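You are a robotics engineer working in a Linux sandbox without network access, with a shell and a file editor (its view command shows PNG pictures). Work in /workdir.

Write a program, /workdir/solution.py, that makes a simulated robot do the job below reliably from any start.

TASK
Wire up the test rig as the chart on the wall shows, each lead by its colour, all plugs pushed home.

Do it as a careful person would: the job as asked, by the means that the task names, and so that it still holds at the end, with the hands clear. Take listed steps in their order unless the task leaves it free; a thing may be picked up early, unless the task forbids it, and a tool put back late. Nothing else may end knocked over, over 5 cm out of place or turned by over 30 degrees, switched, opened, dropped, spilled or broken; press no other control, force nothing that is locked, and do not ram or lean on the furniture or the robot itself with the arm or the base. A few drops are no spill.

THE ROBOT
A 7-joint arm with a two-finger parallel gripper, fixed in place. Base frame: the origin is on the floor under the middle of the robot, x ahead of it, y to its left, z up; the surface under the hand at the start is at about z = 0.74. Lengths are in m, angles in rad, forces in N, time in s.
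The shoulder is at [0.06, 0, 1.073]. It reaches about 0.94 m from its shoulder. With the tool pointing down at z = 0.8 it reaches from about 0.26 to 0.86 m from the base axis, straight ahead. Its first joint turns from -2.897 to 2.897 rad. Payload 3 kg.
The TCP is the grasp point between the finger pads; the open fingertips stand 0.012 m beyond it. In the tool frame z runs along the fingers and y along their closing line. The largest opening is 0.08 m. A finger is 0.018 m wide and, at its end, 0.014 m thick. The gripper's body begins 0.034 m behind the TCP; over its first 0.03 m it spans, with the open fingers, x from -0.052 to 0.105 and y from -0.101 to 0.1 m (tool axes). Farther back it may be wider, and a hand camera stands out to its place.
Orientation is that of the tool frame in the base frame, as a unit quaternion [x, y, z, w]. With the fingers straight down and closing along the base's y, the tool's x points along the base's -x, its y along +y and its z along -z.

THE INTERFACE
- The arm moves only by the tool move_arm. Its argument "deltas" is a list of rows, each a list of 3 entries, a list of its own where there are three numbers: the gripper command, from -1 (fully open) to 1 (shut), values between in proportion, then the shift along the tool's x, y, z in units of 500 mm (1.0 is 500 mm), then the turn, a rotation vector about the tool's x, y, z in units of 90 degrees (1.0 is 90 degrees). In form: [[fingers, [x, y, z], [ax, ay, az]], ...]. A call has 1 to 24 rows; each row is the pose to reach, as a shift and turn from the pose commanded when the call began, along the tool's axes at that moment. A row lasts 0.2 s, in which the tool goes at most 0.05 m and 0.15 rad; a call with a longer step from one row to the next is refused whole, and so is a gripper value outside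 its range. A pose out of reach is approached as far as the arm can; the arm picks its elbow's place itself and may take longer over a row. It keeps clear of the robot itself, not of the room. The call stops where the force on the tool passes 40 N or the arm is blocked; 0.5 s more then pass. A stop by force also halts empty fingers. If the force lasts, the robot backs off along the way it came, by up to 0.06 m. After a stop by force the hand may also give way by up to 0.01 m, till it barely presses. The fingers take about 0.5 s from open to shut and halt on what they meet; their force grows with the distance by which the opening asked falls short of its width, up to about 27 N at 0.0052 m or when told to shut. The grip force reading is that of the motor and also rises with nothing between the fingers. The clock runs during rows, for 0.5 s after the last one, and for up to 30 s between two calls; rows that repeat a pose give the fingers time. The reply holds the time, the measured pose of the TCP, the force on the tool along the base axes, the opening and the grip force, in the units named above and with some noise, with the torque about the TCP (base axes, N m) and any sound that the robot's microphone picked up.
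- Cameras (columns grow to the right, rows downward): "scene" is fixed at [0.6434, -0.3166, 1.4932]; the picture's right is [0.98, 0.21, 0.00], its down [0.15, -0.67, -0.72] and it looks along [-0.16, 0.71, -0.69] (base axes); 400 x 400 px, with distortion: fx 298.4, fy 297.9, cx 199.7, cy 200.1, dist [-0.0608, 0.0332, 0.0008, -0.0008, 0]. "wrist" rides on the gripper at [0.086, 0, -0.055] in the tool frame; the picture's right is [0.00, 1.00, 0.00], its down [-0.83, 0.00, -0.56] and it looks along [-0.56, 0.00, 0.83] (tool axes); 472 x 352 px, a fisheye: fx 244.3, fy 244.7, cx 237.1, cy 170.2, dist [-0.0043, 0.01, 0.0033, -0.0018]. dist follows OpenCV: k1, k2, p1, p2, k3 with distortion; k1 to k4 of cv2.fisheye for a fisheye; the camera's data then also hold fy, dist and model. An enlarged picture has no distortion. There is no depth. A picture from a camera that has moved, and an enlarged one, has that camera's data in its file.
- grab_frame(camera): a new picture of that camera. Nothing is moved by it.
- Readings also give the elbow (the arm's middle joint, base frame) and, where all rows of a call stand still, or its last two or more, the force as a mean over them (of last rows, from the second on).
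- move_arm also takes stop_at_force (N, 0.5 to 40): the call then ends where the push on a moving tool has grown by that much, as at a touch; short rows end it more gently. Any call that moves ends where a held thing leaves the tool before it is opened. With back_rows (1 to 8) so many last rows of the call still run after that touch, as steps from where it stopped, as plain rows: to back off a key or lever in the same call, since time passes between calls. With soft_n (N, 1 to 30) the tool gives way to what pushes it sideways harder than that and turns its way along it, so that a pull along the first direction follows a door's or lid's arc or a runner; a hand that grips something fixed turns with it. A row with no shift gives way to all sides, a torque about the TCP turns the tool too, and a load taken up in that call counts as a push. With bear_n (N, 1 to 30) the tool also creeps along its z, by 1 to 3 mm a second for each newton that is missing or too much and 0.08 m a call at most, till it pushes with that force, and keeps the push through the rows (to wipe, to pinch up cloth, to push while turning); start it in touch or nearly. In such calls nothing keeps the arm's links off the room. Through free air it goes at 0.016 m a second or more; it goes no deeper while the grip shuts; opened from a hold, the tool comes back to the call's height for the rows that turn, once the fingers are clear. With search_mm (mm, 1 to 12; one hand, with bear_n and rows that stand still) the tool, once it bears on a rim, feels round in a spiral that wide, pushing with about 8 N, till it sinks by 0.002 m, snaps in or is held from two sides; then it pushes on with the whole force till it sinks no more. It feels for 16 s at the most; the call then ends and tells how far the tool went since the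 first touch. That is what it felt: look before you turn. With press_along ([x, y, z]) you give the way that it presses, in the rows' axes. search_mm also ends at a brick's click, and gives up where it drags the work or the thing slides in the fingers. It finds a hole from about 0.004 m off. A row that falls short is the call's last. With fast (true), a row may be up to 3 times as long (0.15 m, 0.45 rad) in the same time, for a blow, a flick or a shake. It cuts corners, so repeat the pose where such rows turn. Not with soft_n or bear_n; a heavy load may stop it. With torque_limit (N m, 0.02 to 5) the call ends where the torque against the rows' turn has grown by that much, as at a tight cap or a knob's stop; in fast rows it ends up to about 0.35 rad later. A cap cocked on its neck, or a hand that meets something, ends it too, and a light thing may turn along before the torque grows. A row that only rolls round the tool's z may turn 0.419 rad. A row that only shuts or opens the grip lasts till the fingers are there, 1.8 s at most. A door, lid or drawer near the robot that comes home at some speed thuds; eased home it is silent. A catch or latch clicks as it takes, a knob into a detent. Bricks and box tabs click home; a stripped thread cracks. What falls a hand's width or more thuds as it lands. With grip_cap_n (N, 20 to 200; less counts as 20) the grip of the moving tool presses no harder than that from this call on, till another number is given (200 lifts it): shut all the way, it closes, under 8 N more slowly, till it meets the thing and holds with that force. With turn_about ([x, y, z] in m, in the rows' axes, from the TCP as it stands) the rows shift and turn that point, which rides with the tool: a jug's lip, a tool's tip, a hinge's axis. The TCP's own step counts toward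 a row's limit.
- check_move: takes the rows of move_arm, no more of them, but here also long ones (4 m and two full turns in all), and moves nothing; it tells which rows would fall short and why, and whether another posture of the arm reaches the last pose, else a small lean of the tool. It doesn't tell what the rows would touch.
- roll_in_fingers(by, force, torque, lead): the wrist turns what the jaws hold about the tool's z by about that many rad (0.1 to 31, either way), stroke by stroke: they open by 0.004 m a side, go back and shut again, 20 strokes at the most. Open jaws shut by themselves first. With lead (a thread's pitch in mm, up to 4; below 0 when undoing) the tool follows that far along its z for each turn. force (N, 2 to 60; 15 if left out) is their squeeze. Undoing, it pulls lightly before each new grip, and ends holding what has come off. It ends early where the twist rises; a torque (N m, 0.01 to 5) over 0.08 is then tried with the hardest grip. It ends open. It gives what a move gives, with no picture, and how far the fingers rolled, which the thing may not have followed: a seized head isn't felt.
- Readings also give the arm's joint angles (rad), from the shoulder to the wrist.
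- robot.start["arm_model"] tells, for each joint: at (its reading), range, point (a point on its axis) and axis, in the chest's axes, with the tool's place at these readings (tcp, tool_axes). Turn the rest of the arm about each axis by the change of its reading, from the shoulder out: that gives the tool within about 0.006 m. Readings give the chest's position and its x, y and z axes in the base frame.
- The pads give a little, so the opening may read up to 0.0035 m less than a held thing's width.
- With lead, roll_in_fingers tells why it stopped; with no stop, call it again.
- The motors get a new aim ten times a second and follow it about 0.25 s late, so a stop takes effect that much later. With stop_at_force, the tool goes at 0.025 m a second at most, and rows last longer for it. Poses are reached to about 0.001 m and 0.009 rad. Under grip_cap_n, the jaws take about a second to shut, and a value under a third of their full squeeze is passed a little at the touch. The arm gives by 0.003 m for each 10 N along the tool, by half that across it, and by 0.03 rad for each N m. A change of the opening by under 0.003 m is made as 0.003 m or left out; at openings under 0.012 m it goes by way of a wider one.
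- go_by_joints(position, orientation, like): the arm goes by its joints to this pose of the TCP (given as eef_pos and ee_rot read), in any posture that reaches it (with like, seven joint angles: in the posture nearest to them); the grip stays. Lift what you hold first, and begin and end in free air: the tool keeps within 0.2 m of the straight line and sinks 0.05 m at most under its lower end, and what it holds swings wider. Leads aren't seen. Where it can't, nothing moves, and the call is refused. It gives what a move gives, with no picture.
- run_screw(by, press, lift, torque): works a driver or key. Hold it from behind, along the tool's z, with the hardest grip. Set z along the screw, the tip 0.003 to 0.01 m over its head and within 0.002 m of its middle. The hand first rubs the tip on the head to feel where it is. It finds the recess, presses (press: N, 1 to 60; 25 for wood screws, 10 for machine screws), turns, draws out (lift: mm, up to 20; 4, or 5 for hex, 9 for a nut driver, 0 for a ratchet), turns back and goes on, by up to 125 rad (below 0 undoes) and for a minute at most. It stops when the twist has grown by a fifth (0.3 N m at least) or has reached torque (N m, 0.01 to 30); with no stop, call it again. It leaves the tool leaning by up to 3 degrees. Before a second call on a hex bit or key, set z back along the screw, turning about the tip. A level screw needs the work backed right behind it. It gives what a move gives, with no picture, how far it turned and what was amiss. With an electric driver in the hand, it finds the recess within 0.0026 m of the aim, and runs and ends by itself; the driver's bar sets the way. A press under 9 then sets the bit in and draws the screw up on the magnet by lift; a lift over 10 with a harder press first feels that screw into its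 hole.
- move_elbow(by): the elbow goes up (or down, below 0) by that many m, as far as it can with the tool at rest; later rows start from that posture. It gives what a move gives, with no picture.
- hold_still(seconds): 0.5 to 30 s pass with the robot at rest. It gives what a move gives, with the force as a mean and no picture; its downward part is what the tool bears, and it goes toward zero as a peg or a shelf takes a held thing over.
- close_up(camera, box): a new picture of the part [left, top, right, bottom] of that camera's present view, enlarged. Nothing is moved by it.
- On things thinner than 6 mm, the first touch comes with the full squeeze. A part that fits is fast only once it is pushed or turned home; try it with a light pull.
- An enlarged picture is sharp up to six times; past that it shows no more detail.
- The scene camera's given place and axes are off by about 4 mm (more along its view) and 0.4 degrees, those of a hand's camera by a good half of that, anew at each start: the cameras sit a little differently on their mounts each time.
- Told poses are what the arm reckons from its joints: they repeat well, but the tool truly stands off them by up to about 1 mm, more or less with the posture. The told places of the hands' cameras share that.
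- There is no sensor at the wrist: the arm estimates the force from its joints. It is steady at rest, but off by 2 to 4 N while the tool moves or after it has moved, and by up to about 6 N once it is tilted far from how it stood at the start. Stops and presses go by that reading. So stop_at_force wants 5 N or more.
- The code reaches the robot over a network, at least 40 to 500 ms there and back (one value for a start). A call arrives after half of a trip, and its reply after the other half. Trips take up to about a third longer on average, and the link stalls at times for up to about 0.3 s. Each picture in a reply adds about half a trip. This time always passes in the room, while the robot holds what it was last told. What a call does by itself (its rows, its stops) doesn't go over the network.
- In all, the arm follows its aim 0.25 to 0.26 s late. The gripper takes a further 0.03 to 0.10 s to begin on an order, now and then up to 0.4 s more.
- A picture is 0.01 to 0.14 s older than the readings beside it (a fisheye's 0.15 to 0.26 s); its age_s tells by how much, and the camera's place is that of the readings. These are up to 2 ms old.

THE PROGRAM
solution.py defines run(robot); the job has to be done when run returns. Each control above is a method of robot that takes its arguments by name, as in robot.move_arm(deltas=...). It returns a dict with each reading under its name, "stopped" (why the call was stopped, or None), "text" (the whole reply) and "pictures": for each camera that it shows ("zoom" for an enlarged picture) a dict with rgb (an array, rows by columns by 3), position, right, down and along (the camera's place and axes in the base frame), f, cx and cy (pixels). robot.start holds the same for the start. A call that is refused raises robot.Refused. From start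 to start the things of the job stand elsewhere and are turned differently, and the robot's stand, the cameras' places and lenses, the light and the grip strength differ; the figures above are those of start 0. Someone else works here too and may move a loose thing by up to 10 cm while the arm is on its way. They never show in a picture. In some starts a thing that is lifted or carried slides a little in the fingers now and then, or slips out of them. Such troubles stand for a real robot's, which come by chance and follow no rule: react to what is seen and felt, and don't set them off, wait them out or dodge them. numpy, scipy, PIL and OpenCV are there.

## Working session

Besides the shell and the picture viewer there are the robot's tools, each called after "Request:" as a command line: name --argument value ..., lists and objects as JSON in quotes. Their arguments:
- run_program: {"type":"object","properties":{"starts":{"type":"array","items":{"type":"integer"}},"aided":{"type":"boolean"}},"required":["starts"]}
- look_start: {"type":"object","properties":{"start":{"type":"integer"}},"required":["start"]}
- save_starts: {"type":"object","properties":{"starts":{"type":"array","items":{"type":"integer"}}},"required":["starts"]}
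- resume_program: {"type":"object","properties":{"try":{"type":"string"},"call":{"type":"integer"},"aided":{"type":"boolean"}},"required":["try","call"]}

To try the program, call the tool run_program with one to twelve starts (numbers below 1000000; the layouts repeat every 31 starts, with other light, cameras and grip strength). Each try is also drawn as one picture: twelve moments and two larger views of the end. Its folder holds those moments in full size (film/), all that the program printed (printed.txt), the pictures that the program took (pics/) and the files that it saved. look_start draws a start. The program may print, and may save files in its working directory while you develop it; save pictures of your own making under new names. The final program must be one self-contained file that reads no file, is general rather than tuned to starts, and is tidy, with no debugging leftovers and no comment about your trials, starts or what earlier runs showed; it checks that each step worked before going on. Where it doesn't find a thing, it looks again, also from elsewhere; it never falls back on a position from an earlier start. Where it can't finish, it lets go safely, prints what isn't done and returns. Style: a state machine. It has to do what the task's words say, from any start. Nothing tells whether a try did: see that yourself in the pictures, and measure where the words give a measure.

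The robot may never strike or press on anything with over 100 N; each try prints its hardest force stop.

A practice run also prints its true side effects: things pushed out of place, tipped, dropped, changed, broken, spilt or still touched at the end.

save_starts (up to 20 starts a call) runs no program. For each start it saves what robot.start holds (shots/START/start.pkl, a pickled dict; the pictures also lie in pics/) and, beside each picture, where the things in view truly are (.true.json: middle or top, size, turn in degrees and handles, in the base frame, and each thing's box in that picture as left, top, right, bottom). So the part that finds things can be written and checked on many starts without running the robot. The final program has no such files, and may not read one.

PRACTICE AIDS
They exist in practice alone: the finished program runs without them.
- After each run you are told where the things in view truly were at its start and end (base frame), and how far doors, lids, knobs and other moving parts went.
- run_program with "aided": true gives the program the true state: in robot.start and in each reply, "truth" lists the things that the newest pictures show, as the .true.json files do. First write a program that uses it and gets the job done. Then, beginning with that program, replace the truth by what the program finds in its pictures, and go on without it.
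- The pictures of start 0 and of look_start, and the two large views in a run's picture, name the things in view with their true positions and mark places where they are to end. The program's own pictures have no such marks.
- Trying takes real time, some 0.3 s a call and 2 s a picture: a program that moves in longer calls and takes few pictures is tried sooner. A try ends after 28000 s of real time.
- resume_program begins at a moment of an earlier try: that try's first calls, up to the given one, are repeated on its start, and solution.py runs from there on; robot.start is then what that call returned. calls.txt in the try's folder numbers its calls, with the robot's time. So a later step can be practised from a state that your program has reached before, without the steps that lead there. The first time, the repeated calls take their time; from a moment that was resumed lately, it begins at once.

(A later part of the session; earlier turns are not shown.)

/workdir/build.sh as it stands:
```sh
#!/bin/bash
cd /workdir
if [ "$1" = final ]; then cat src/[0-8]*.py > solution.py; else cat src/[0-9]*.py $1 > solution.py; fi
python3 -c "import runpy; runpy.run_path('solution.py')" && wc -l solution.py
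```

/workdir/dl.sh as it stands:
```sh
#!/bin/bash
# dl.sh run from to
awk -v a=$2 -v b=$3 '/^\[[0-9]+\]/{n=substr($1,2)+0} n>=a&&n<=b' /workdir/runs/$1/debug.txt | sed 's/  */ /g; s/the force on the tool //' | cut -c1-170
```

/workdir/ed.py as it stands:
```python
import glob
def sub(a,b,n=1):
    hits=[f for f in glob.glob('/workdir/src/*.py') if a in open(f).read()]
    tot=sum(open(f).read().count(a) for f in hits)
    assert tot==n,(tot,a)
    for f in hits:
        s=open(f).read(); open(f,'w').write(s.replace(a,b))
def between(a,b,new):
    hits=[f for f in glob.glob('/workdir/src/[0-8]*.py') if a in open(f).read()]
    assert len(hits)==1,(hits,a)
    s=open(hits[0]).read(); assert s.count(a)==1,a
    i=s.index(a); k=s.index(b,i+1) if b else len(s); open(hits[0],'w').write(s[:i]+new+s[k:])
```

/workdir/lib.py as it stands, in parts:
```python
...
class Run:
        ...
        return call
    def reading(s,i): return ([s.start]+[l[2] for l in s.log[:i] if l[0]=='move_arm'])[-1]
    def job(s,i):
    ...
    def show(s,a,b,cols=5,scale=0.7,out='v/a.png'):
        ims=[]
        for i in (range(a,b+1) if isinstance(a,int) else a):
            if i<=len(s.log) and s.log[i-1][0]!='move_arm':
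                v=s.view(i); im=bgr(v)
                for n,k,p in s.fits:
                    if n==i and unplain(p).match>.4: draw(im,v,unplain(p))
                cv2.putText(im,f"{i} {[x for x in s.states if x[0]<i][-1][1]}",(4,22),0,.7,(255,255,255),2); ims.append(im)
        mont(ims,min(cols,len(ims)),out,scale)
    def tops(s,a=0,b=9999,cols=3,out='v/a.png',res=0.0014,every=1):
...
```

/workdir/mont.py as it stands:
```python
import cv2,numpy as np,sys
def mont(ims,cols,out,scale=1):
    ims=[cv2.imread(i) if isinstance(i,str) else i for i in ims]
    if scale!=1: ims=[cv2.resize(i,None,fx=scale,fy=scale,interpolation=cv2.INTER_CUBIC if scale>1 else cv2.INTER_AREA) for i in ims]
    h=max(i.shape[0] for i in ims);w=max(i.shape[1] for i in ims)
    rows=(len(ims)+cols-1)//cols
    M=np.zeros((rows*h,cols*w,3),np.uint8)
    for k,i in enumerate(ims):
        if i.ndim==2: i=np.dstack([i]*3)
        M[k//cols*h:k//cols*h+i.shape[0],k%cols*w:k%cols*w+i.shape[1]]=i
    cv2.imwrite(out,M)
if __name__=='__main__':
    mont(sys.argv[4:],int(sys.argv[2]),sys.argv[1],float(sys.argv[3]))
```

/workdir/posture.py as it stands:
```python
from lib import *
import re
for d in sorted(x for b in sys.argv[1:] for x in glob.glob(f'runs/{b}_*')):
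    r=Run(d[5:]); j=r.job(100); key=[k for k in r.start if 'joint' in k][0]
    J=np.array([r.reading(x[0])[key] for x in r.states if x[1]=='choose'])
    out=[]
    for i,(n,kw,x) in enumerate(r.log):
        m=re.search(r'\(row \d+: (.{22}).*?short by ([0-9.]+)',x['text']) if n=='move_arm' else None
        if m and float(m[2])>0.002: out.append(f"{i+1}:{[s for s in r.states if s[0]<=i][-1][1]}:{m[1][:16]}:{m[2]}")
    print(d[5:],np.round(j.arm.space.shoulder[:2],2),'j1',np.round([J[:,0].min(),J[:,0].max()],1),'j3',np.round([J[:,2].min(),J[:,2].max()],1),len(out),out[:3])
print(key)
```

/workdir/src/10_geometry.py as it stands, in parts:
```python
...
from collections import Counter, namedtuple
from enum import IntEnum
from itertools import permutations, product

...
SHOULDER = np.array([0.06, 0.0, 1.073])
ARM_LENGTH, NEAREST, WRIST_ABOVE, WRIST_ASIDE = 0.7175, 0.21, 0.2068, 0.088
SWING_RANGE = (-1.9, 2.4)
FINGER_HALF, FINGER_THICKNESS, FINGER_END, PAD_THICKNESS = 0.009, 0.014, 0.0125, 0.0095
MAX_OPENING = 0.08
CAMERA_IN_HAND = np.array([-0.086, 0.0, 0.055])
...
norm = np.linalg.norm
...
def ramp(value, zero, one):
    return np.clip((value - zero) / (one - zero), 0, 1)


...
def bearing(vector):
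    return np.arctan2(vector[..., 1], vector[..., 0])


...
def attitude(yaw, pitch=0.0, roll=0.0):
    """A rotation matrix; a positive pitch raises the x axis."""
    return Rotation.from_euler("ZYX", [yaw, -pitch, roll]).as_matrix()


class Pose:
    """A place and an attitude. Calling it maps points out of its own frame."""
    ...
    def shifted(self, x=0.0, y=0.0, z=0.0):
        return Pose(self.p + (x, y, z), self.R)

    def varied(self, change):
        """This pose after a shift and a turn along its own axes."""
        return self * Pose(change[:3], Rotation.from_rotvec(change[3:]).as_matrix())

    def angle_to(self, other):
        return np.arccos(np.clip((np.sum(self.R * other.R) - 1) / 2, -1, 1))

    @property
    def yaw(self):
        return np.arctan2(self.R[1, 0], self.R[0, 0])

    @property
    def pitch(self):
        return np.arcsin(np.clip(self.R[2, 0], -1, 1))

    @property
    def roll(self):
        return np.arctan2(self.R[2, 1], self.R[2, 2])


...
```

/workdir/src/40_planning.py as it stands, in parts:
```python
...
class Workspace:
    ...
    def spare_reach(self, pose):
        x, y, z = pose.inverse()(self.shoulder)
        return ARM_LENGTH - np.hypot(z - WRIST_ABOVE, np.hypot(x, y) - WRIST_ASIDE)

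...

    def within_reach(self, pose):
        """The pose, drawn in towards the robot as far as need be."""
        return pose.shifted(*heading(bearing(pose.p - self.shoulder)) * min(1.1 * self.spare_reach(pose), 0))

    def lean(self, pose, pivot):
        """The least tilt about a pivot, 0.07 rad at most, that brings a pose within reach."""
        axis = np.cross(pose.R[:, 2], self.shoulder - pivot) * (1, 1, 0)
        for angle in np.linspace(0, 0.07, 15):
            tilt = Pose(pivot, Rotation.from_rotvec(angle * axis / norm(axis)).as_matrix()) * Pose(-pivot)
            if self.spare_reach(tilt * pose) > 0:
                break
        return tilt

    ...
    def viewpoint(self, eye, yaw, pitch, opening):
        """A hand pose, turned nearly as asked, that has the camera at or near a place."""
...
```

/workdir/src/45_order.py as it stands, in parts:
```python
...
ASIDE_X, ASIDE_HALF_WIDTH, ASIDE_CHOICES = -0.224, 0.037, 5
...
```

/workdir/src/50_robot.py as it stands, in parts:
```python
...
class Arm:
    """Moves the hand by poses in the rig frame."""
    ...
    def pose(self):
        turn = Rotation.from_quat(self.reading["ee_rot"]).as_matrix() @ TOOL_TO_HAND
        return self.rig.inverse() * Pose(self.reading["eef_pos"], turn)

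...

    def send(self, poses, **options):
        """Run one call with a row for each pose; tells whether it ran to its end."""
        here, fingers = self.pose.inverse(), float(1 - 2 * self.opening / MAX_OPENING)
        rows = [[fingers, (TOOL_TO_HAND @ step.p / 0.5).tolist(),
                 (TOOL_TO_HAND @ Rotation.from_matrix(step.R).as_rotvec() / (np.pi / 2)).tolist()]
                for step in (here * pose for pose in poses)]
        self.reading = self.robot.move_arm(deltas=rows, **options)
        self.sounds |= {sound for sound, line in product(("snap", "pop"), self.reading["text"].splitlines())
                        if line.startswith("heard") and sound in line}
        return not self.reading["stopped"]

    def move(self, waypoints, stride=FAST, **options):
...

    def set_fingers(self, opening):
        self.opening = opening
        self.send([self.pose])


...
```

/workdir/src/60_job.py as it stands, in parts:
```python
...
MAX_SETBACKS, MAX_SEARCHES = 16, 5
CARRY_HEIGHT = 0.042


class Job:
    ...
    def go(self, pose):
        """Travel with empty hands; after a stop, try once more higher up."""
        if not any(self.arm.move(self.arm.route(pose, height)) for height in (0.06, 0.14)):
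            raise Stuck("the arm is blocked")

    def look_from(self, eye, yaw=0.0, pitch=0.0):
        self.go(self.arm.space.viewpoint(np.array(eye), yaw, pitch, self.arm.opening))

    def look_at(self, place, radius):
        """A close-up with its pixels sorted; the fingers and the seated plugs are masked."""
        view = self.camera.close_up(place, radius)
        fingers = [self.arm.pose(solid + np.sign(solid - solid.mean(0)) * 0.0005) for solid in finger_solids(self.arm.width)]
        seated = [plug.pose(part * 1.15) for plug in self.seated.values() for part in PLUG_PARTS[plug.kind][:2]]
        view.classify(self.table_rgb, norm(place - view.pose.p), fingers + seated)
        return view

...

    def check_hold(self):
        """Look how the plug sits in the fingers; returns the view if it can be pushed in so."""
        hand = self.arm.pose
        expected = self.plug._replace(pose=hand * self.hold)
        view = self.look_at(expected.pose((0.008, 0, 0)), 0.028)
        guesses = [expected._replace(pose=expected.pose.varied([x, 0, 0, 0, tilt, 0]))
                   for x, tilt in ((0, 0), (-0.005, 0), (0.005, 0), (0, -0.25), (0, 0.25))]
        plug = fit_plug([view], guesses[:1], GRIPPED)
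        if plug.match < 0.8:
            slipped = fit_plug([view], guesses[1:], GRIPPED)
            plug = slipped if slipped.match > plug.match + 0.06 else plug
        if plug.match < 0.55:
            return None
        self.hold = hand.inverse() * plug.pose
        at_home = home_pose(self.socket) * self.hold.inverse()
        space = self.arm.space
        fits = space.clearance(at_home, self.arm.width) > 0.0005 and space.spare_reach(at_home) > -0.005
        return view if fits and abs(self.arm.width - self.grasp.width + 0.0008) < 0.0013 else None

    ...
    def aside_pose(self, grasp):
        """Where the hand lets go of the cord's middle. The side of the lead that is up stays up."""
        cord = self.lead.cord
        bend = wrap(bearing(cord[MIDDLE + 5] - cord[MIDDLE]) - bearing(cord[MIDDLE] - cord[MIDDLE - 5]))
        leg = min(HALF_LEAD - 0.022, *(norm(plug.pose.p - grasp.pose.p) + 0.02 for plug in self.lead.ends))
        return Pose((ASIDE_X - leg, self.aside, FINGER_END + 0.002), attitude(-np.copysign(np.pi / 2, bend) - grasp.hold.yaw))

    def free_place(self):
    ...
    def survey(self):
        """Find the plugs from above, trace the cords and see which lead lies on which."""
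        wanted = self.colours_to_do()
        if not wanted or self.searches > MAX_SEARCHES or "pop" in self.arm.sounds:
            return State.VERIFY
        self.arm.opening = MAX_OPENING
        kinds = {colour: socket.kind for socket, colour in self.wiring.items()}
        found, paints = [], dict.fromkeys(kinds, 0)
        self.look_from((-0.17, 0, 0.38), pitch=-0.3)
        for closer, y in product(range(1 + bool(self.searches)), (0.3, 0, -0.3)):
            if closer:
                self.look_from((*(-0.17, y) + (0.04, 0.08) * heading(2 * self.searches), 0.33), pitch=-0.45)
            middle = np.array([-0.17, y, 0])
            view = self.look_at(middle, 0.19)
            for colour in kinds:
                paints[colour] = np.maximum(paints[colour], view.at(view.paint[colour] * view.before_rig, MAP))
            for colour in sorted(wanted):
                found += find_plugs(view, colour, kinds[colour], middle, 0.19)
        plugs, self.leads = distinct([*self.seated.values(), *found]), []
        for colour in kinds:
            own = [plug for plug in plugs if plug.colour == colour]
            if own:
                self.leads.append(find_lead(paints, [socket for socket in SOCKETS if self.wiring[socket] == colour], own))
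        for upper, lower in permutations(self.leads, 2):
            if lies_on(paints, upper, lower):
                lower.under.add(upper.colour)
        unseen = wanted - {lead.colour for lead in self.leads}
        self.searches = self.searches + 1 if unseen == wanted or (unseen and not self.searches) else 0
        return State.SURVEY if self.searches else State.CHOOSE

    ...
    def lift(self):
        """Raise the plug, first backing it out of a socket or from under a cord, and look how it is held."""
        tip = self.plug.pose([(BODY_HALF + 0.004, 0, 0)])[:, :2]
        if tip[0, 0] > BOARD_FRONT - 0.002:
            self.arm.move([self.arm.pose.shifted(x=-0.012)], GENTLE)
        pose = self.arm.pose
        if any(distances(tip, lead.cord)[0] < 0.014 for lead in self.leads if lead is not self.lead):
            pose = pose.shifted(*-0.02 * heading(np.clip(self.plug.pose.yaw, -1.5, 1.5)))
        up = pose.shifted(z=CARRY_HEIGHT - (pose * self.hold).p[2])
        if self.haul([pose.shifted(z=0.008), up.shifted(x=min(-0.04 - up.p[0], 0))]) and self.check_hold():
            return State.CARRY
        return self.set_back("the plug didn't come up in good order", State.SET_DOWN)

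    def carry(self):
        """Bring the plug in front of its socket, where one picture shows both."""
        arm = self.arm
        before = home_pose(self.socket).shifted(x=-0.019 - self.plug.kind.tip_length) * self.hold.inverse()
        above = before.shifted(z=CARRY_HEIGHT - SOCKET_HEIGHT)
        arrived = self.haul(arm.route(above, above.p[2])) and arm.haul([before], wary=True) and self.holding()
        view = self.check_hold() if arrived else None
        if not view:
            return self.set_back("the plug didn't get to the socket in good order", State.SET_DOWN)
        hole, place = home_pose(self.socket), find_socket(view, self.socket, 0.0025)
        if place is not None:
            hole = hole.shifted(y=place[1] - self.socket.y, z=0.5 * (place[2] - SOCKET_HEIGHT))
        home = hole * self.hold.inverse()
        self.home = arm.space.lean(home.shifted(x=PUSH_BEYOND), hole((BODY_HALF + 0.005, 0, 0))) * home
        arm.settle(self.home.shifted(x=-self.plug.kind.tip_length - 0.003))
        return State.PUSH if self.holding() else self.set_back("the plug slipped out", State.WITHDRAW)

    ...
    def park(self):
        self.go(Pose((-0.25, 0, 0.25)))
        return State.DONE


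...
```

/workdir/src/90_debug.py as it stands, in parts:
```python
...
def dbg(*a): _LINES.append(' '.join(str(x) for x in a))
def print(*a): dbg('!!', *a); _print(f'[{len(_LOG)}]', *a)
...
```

```bash
cd /workdir && python3 - <<'E'
from ed import *
sub('ARM_LENGTH, NEAREST, WRIST_ABOVE, WRIST_ASIDE = 0.7175, 0.21,','ARM_LENGTH, NEAREST, WRIST_ABOVE, WRIST_ASIDE = 0.7175, 0.25,')
between('    def within_reach(self, pose):','    def lean(','''    def within_reach(self, pose):
        """The pose, drawn in towards the robot or put out from its body as far as need be."""
        outward = (pose.p - self.shoulder)[:2]
        too_far = max(-1.1 * self.spare_reach(pose), 0)
        too_near = max(NEAREST + 0.01 + 0.04 * ramp(pose.p[2], 0.015, 0.08) - norm(outward), 0)
        return pose.shifted(*(too_near - too_far) * outward / norm(outward))

''')
sub('''        return Pose((ASIDE_X - leg, self.aside, FINGER_END + 0.002), attitude(-np.copysign(np.pi / 2, bend) - grasp.hold.yaw))
''','''        turn = attitude(-np.copysign(np.pi / 2, bend) - grasp.hold.yaw)
        return self.arm.space.within_reach(Pose((ASIDE_X - leg, self.aside, FINGER_END + 0.002), turn))
''')
sub('''        self.reading = self.robot.move_arm(deltas=rows, **options)
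''','''        try:
            self.reading = self.robot.move_arm(deltas=rows, **options)
        except self.robot.Refused:   # the call before has fallen short
            return False
''')
sub('''    def set_fingers(self, opening):
''','''    def unwind(self):
        """Bring the elbow back over the line from the shoulder to the hand, which ends where it is."""
        place, turn = self.reading["eef_pos"], self.reading["ee_rot"]
        posture = [float(bearing(place - SHOULDER)), *EASY_POSTURE]
        with suppress(self.robot.Refused):
            self.reading = self.robot.go_by_joints(position=place, orientation=turn, like=posture)

    def set_fingers(self, opening):
''')
sub('''    def send(self, poses, **options):
''','''    @property
    def wound_up(self):
        return abs(self.reading["joint angles"][2]) > 1.2

    def send(self, poses, **options):
''')
sub('''SWING_RANGE = (-1.9, 2.4)
''','''SWING_RANGE = (-1.9, 2.4)
EASY_POSTURE = (-0.3, 0.0, 2.5, 0.0, 0.9, 0.0)   # joints 2 to 7
''')
sub('''from enum import IntEnum
''','''from contextlib import suppress
from enum import IntEnum
''')
sub('''CARRY_HEIGHT = 0.042
''','''CARRY_HEIGHT = 0.042
PARKED = Pose((-0.25, 0, 0.3))
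''')
sub('self.go(Pose((-0.25, 0, 0.25)))','self.go(PARKED)')
sub('''        self.look_from((-0.17, 0, 0.38), pitch=-0.3)
        for closer''','''        self.overlook()
        for closer''')
sub('''    def look_at(self, place, radius):
''','''    def overlook(self):
        """Go to where the hand camera shows the whole table, with the arm in a posture that reaches all of it."""
        view = self.arm.space.viewpoint(np.array([-0.17, 0, 0.38]), 0, -0.3, self.arm.opening)
        self.go(view)
        if self.arm.wound_up:
            self.go(PARKED)
            self.arm.unwind()
            self.go(view)

    def look_at(self, place, radius):
''')
sub('''    def check_hold(self):
''','''    def check_hold(self, least_match):
''')
sub('''        if plug.match < 0.55:
            return None
        self.hold''','''        if plug.match < least_match:
            return None
        self.hold''')
sub('and self.check_hold():','and self.check_hold(0.35):')
sub('view = self.check_hold() if','view = self.check_hold(0.5) if')
E
cat >> src/90_debug.py <<'E'
_unwind = Arm.unwind
def _uw(s):
    a = s.reading['joint angles']; _unwind(s); print('unwind', a[:3], s.reading['joint angles'][:3], s.reading['stopped']); dbg(s.reading['text'])
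Arm.unwind = _uw
E
sed -i "s/if l\[0\]=='move_arm'\])/if l[0] in ('move_arm','go_by_joints')])/; s/s.log\[i-1\]\[0\]!='move_arm'/s.log[i-1][0] in ('close_up','grab_frame')/" lib.py
./build.sh
```

```text
1726 solution.py
```

Request:
run_program --starts '[50,65,81,85,86,62]'

```text
start 50: the program ran to its end; ended at 828 s after 558 calls; force stops 0; side effects: none; picture: runs/028_start50/film.png
truly, at the start (base frame, m): green lead middle [0.278, 0.468, 0.743]; green plug middle [0.309, 0.57, 0.745], turned -36.0 degrees; green plug middle [0.362, 0.54, 0.746], turned -32.0 degrees; purple lead middle [0.286, 0.272, 0.742]; purple plug middle [0.31, 0.376, 0.745], turned -27.0 degrees; purple plug middle [0.356, 0.353, 0.745], turned -27.0 degrees; orange lead middle [0.315, 0.449, 0.743]; orange plug middle [0.401, 0.513, 0.745], turned -70.0 degrees; orange plug middle [0.42, 0.464, 0.745], turned -64.0 degrees; red lead middle [0.412, 0.226, 0.742]; red plug middle [0.421, 0.332, 0.745], turned -19.0 degrees; red plug middle [0.471, 0.315, 0.745], turned -19.0 degrees; yellow lead middle [0.481, 0.253, 0.742]; yellow plug middle [0.523, 0.355, 0.745], turned -58.0 degrees; yellow plug middle [0.551, 0.311, 0.745], turned -58.0 degrees; blue lead middle [0.648, 0.123, 0.743]
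truly, at the end (base frame, m): green lead middle [0.354, 0.443, 0.753]; green plug middle [0.373, 0.564, 0.763], turned -45.0 degrees; green plug middle [0.472, 0.465, 0.763], turned -45.0 degrees; purple lead middle [0.248, 0.543, 0.752]; purple plug middle [0.3, 0.638, 0.763], turned -45.0 degrees; purple plug middle [0.345, 0.592, 0.763], turned -45.0 degrees; orange lead middle [0.505, 0.291, 0.752]; orange plug middle [0.528, 0.408, 0.763], turned -45.0 degrees; orange plug middle [0.624, 0.312, 0.763], turned -45.0 degrees; red lead middle [0.39, 0.404, 0.751]; red plug middle [0.422, 0.514, 0.763], turned -45.0 degrees; red plug middle [0.5, 0.436, 0.763], turned -45.0 degrees; yellow lead middle [0.564, 0.238, 0.751]; yellow plug middle [0.576, 0.36, 0.763], turned -45.0 degrees; yellow plug middle [0.653, 0.283, 0.763], turned -45.0 degrees; blue lead middle [0.694, 0.101, 0.751]
[36] unwind [-1.553, 0.77, 2.222] [0.654, -0.466, -0.058] None
[161] orange lead: the fingers didn't get the plug alone
[164] unwind [-0.145, -0.602, 0.702] [0.663, -0.468, -0.073] None
[274] unwind [1.667, -0.846, -0.972] [0.656, -0.471, -0.058] None
[348] unwind [-1.632, 0.703, 2.285] [0.661, -0.466, -0.065] None
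[465] white lead: the fingers can't get at the plug
[558] All plugs are home.
t=828 real=1147 cpu=57 calls=558

start 65: the program ran to its end; ended at 862 s after 510 calls; force stops 0; side effects: none; picture: runs/028_start65/film.png
truly, at the start (base frame, m): green lead middle [0.294, 0.45, 0.743]; green plug middle [0.384, 0.527, 0.745], turned -61.0 degrees; green plug middle [0.393, 0.46, 0.745], turned -60.0 degrees; purple lead middle [0.234, 0.427, 0.744]; purple plug middle [0.308, 0.505, 0.745], turned -57.0 degrees; purple plug middle [0.337, 0.461, 0.746], turned -59.0 degrees; orange lead middle [0.33, 0.306, 0.742]; orange plug middle [0.357, 0.409, 0.745], turned -29.0 degrees; orange plug middle [0.403, 0.384, 0.745], turned -29.0 degrees; red lead middle [0.422, 0.317, 0.742]; red plug middle [0.456, 0.416, 0.745], turned -31.0 degrees; red plug middle [0.501, 0.39, 0.745], turned -33.0 degrees; yellow lead middle [0.378, 0.173, 0.742]; yellow plug middle [0.437, 0.261, 0.745], turned -47.0 degrees; yellow plug middle [0.471, 0.224, 0.745], turned -47.0 degrees; blue lead middle [0.563, 0.091, 0.745]
truly, at the end (base frame, m): green lead middle [0.351, 0.445, 0.753]; green plug middle [0.373, 0.564, 0.763], turned -45.0 degrees; green plug middle [0.472, 0.465, 0.763], turned -45.0 degrees; purple lead middle [0.249, 0.542, 0.752]; purple plug middle [0.3, 0.638, 0.763], turned -45.0 degrees; purple plug middle [0.345, 0.592, 0.763], turned -45.0 degrees; orange lead middle [0.506, 0.29, 0.753]; orange plug middle [0.528, 0.408, 0.763], turned -45.0 degrees; orange plug middle [0.624, 0.312, 0.763], turned -45.0 degrees; red lead middle [0.389, 0.404, 0.751]; red plug middle [0.422, 0.514, 0.763], turned -45.0 degrees;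 red plug middle [0.5, 0.436, 0.763], turned -45.0 degrees; yellow lead middle [0.544, 0.25, 0.751]; yellow plug middle [0.576, 0.36, 0.763], turned -45.0 degrees; yellow plug middle [0.653, 0.283, 0.763], turned -45.0 degrees; blue lead middle [0.683, 0.117, 0.752]
[36] unwind [-1.665, 0.698, 2.313] [0.658, -0.475, -0.063] None
[112] unwind [-1.635, 0.714, 2.288] [0.651, -0.471, -0.054] None
[510] All plugs are home.
t=862 real=1104 cpu=51 calls=510

start 81: the program ran to its end; ended at 878 s after 525 calls; force stops 0; side effects: none; picture: runs/028_start81/film.png
truly, at the start (base frame, m): green lead middle [0.278, 0.468, 0.743]; green plug middle [0.309, 0.57, 0.745], turned -36.0 degrees; green plug middle [0.362, 0.54, 0.746], turned -32.0 degrees; purple lead middle [0.286, 0.272, 0.742]; purple plug middle [0.31, 0.376, 0.745], turned -27.0 degrees; purple plug middle [0.356, 0.353, 0.745], turned -27.0 degrees; orange lead middle [0.315, 0.449, 0.743]; orange plug middle [0.401, 0.513, 0.745], turned -70.0 degrees; orange plug middle [0.42, 0.464, 0.745], turned -64.0 degrees; red lead middle [0.412, 0.226, 0.742]; red plug middle [0.421, 0.332, 0.745], turned -19.0 degrees; red plug middle [0.471, 0.315, 0.745], turned -19.0 degrees; yellow lead middle [0.481, 0.253, 0.742]; yellow plug middle [0.523, 0.355, 0.745], turned -58.0 degrees; yellow plug middle [0.551, 0.311, 0.745], turned -58.0 degrees; blue lead middle [0.648, 0.123, 0.743]
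truly, at the end (base frame, m): green lead middle [0.353, 0.444, 0.753]; green plug middle [0.373, 0.564, 0.763], turned -45.0 degrees; green plug middle [0.472, 0.465, 0.763], turned -45.0 degrees; purple lead middle [0.248, 0.543, 0.752]; purple plug middle [0.3, 0.638, 0.763], turned -45.0 degrees; purple plug middle [0.345, 0.592, 0.763], turned -45.0 degrees; orange lead middle [0.504, 0.292, 0.752]; orange plug middle [0.528, 0.408, 0.763], turned -45.0 degrees; orange plug middle [0.624, 0.312, 0.763], turned -45.0 degrees; red lead middle [0.391, 0.403, 0.751]; red plug middle [0.422, 0.514, 0.763], turned -45.0 degrees; red plug middle [0.5, 0.436, 0.763], turned -45.0 degrees; yellow lead middle [0.564, 0.238, 0.751]; yellow plug middle [0.576, 0.36, 0.763], turned -45.0 degrees; yellow plug middle [0.653, 0.283, 0.763], turned -45.0 degrees; blue lead middle [0.693, 0.102, 0.751]
[233] unwind [-1.527, 0.799, 2.201] [0.644, -0.469, -0.049] None
[312] unwind [1.686, -0.871, -0.986] [0.661, -0.471, -0.066] None
[382] unwind [-1.627, 0.721, 2.279] [0.653, -0.473, -0.054] None
[525] All plugs are home.
t=877 real=1271 cpu=54 calls=525

start 85: the program ran to its end; ended at 882 s after 614 calls; force stops 0; side effects: rig red lead a on the floor; rig red lead b on the floor; picture: runs/028_start85/film.png
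truly, at the start (base frame, m): green lead middle [0.118, 0.394, 0.742]; green plug middle [0.148, 0.499, 0.746], turned -28.0 degrees; green plug middle [0.195, 0.47, 0.745], turned -32.0 degrees; purple lead middle [0.137, 0.485, 0.742]; purple plug middle [0.213, 0.56, 0.745], turned -59.0 degrees; purple plug middle [0.24, 0.516, 0.745], turned -59.0 degrees; orange lead middle [0.298, 0.452, 0.742]; orange plug middle [0.375, 0.527, 0.745], turned -60.0 degrees; orange plug middle [0.401, 0.481, 0.745], turned -60.0 degrees; red lead middle [0.373, 0.299, 0.744]; red plug middle [0.388, 0.408, 0.745], turned -20.0 degrees; red plug middle [0.414, 0.388, 0.746], turned -6.0 degrees; yellow lead middle [0.448, 0.3, 0.744]; yellow plug middle [0.52, 0.377, 0.745], turned -59.0 degrees; yellow plug middle [0.55, 0.335, 0.745], turned -58.0 degrees; blue lead middle [0.516, 0.206, 0.742]
truly, at the end (base frame, m): green lead middle [0.281, 0.515, 0.752]; green plug middle [0.302, 0.635, 0.763], turned -45.0 degrees; green plug middle [0.401, 0.536, 0.763], turned -45.0 degrees; purple lead middle [0.178, 0.614, 0.752]; purple plug middle [0.229, 0.708, 0.763], turned -45.0 degrees; purple plug middle [0.274, 0.663, 0.763], turned -45.0 degrees; orange lead middle [0.436, 0.36, 0.753]; orange plug middle [0.457, 0.479, 0.763], turned -45.0 degrees; orange plug middle [0.554, 0.382, 0.763], turned -45.0 degrees; red lead middle [0.159, 0.335, 0.003]; red plug middle [0.069, 0.249, 0.005], turned 106.0 degrees; red plug middle [0.052, 0.4, 0.005], turned 88.0 degrees; yellow lead middle [0.468, 0.326, 0.751]; yellow plug middle [0.506, 0.43, 0.763], turned -45.0 degrees; yellow plug middle [0.582, 0.354, 0.763], turned -46.0 degrees; blue lead middle [0.623, 0.171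, 0.752]
[36] unwind [-1.422, 0.705, 2.33] [0.812, -0.492, 0.044] None
[52] unwind [1.918, -0.871, -0.965] [0.826, -0.485, 0.028] None
[211] yellow lead: a plug isn't home
[292] unwind [1.929, -0.89, -0.974] [0.834, -0.496, 0.017] None
[614] Not done: red plug into socket 4 from the left; red plug into socket 6 from the left.
t=882 real=1136 cpu=65 calls=614

start 86: the program ran to its end; ended at 760 s after 586 calls; force stops 0; side effects: none; picture: runs/028_start86/film.png
truly, at the start (base frame, m): green lead middle [0.277, 0.479, 0.742]; green plug middle [0.318, 0.578, 0.745], turned -37.0 degrees; green plug middle [0.36, 0.547, 0.745], turned -37.0 degrees; purple lead middle [0.318, 0.417, 0.742]; purple plug middle [0.383, 0.502, 0.745], turned -52.0 degrees; purple plug middle [0.415, 0.461, 0.745], turned -52.0 degrees; orange lead middle [0.437, 0.275, 0.742]; orange plug middle [0.445, 0.382, 0.745], turned -19.0 degrees; orange plug middle [0.494, 0.365, 0.745], turned -19.0 degrees; red lead middle [0.56, 0.244, 0.744]; red plug middle [0.57, 0.353, 0.745], turned -17.0 degrees; red plug middle [0.612, 0.332, 0.745], turned -14.0 degrees; yellow lead middle [0.606, 0.196, 0.743]; yellow plug middle [0.664, 0.276, 0.746], turned -55.0 degrees; yellow plug middle [0.703, 0.252, 0.745], turned -50.0 degrees; blue lead middle [0.639, 0.122, 0.743]
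truly, at the end (base frame, m): green lead middle [0.423, 0.445, 0.751]; green plug middle [0.444, 0.564, 0.763], turned -45.0 degrees; green plug middle [0.543, 0.465, 0.763], turned -45.0 degrees; purple lead middle [0.319, 0.543, 0.752]; purple plug middle [0.37, 0.638, 0.763], turned -45.0 degrees; purple plug middle [0.415, 0.592, 0.763], turned -45.0 degrees; orange lead middle [0.577, 0.29, 0.751]; orange plug middle [0.599, 0.408, 0.763], turned -45.0 degrees; orange plug middle [0.695, 0.312, 0.763], turned -45.0 degrees; red lead middle [0.464, 0.401, 0.753]; red plug middle [0.493, 0.514, 0.763], turned -45.0 degrees; red plug middle [0.571, 0.436, 0.763], turned -45.0 degrees; yellow lead middle [0.611, 0.254, 0.753]; yellow plug middle [0.647, 0.36, 0.763], turned -45.0 degrees; yellow plug middle [0.723, 0.283, 0.763], turned -45.0 degrees; blue lead middle [0.772, 0.094, 0.752]
[36] unwind [-0.585, -0.532, 1.019] [0.667, -0.278, -0.159] None
[234] red lead: the fingers can't get at the plug
[292] red lead: a plug isn't home
[586] All plugs are home.
t=760 real=1191 cpu=59 calls=586

start 62: the program ran to its end; ended at 579 s after 480 calls; force stops 0; side effects: none; picture: runs/028_start62/film.png
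truly, at the start (base frame, m): green lead middle [0.204, 0.539, 0.744]; green plug middle [0.272, 0.622, 0.745], turned -53.0 degrees; green plug middle [0.303, 0.58, 0.746], turned -53.0 degrees; purple lead middle [0.277, 0.557, 0.742]; purple plug middle [0.37, 0.611, 0.745], turned -74.0 degrees; purple plug middle [0.385, 0.561, 0.745], turned -74.0 degrees; orange lead middle [0.333, 0.367, 0.742]; orange plug middle [0.404, 0.447, 0.745], turned -56.0 degrees; orange plug middle [0.433, 0.404, 0.745], turned -56.0 degrees; red lead middle [0.431, 0.357, 0.742]; red plug middle [0.499, 0.442, 0.745], turned -60.0 degrees; red plug middle [0.525, 0.397, 0.745], turned -60.0 degrees; yellow lead middle [0.525, 0.31, 0.742]; yellow plug middle [0.621, 0.356, 0.745], turned -79.0 degrees; yellow plug middle [0.631, 0.305, 0.745], turned -79.0 degrees; blue lead middle [0.67, 0.165, 0.742]
truly, at the end (base frame, m): green lead middle [0.388, 0.48, 0.751]; green plug middle [0.408, 0.599, 0.763], turned -45.0 degrees; green plug middle [0.508, 0.5, 0.763], turned -45.0 degrees; purple lead middle [0.283, 0.578, 0.751]; purple plug middle [0.335, 0.673, 0.763], turned -45.0 degrees; purple plug middle [0.38, 0.628, 0.763], turned -45.0 degrees; orange lead middle [0.541, 0.325, 0.753]; orange plug middle [0.563, 0.443, 0.763], turned -45.0 degrees; orange plug middle [0.66, 0.347, 0.763], turned -45.0 degrees; red lead middle [0.432, 0.434, 0.752]; red plug middle [0.457, 0.55, 0.763], turned -45.0 degrees; red plug middle [0.535, 0.471, 0.763], turned -45.0 degrees; yellow lead middle [0.579, 0.285, 0.751]; yellow plug middle [0.612, 0.395, 0.763], turned -45.0 degrees; yellow plug middle [0.688, 0.319, 0.763], turned -45.0 degrees; blue lead middle [0.729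, 0.136, 0.752]
[103] unwind [-0.417, -0.541, 0.965] [0.684, -0.304, -0.07] None
[480] All plugs are home.
t=579 real=821 cpu=48 calls=480
```

```bash
cd /workdir && rm -f v/a.png; python3 posture.py 028; grep -n "thud" runs/028_start85/debug.txt | cut -c1-200; python3 - <<'E'
from lib import *
r=Run('028_start85'); r.tops(0,420,4,res=0.0022)
E
```

```text
028_start50 [-0.63  0.07] j1 [-0.4  1.1] j3 [-0.4  1.1] 2 ['268:lay_aside:joint 4 at its e:0.006', '269:lay_aside:joint 4 at its e:0.02']
028_start62 [-0.68  0.07] j1 [0.2 0.7] j3 [-0.   0.6] 0 []
028_start65 [-0.63  0.07] j1 [0.5 1.3] j3 [-0.7  0.1] 0 []
028_start81 [-0.63  0.07] j1 [-0.4  0.8] j3 [-0.1  1.1] 2 ['306:lay_aside:joint 4 at its e:0.006', '307:lay_aside:joint 4 at its e:0.021']
028_start85 [-0.63 -0.03] j1 [0.2 1. ] j3 [-0.2  0.3] 5 ['47:lay_aside:joint 4, 7 at it:0.006', '49:lay_aside:joint 4, 7 at it:0.012', '286:lay_aside:joint 4, 7 at it:0.006']
028_start86 [-0.68  0.12] j1 [0.  0.7] j3 [-0.1  0.7] 0 []
joint angles
216:     mv 289 [-350.2   64.3   69.2] [-90.   -0.3  -0.4] F [-0.6  0.4 -0.5] w 0.0126  ['heard: thud, thud']
```

View /workdir/v/a.png

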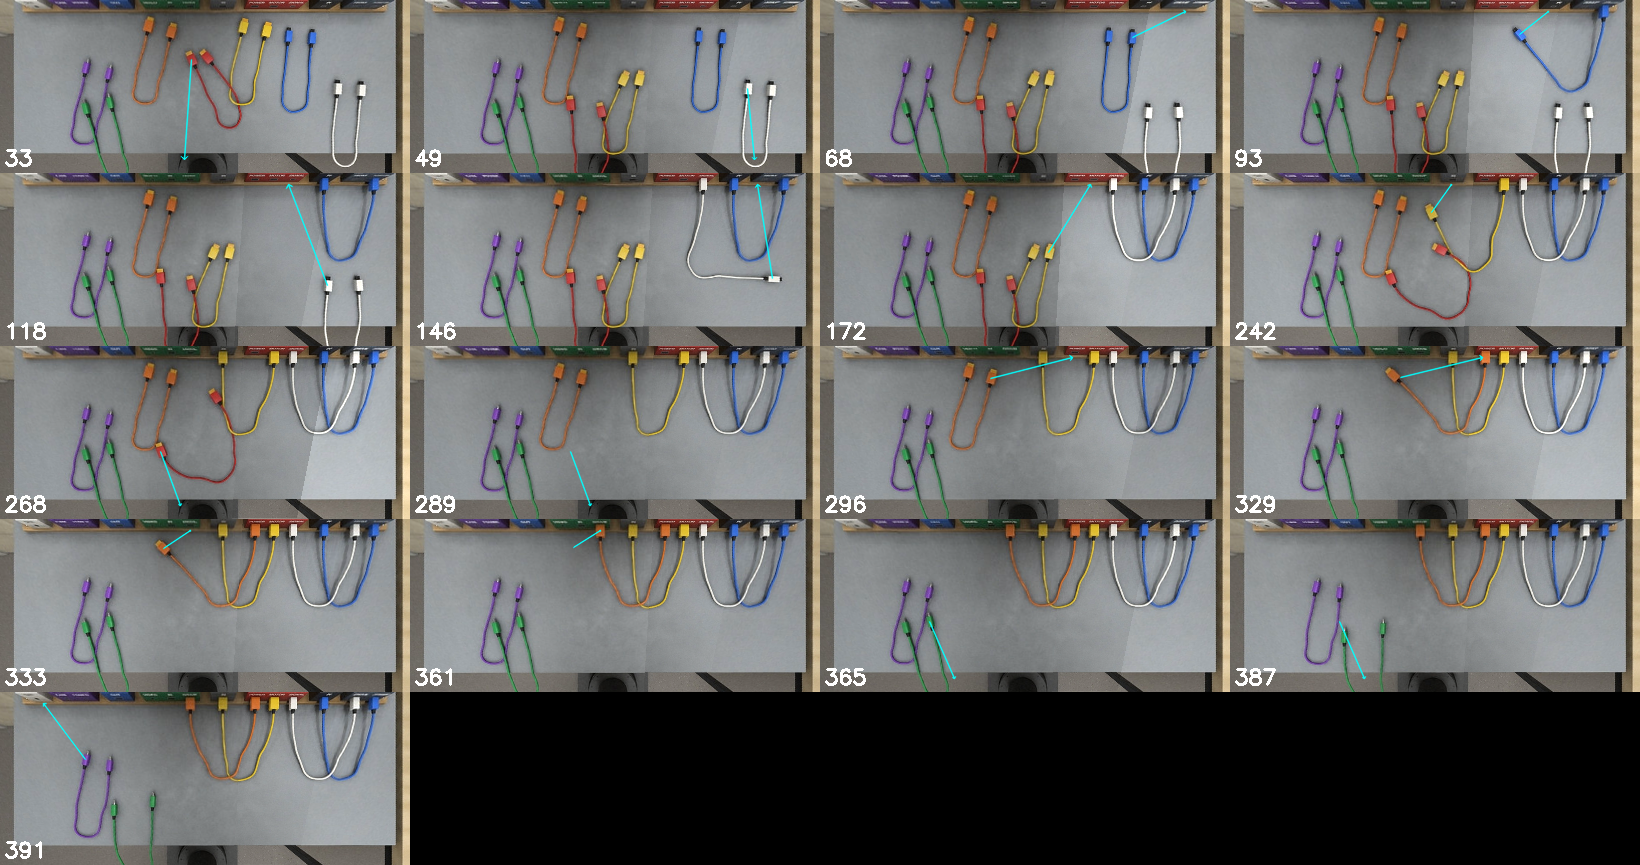

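```bash
cd /workdir && ./dl.sh 028_start85 266 292 | cut -c1-330
```

```text
[268] t=387 survey
[272] t=389 choose
 -> red [-211.4 96.2 5.5] [21.4 0.1 -0. ] m=0.78 socket 3 aside 0.053542048018546534 under {'yellow'} []
[272] t=389 take_cord
 cord grasp [-263.3 -54.8 13.6] [-36. 0. 0.] cost 1 w 0.0028
[277] t=401 lay_aside
 mv 289 [-350.2 64.3 69.2] [-90. -0.3 -0.4] F [-0.6 0.4 -0.5] w 0.0126 ['heard: thud, thud']
[289] t=430 survey
!! unwind [1.929, -0.89, -0.974] [0.834, -0.496, 0.017] None
t: 437.9
eef_pos: [0.3081, 0.2844, 1.0394]
ee_rot: [-0.386, 0.923, 0.003, 0.003]
ft_force: [-0.1, 0.3, 1.3]
ft_torque: [0.01, 0.1, 0.17]
grip_width: 0.0801
grasp_force: 0.0
joint angles: [0.834, -0.496, 0.017, 2.655, 0.014, 0.974, 0.051]
elbow: [0.007, -0.0569, 1.3901]
chest position: [0.0001, -0.0002, 1.0731]
chest axes: [[1.0, 0.0, 0.0], [0.0, 1.0, 0.0], [0.0, 0.0, 1.0]]
```

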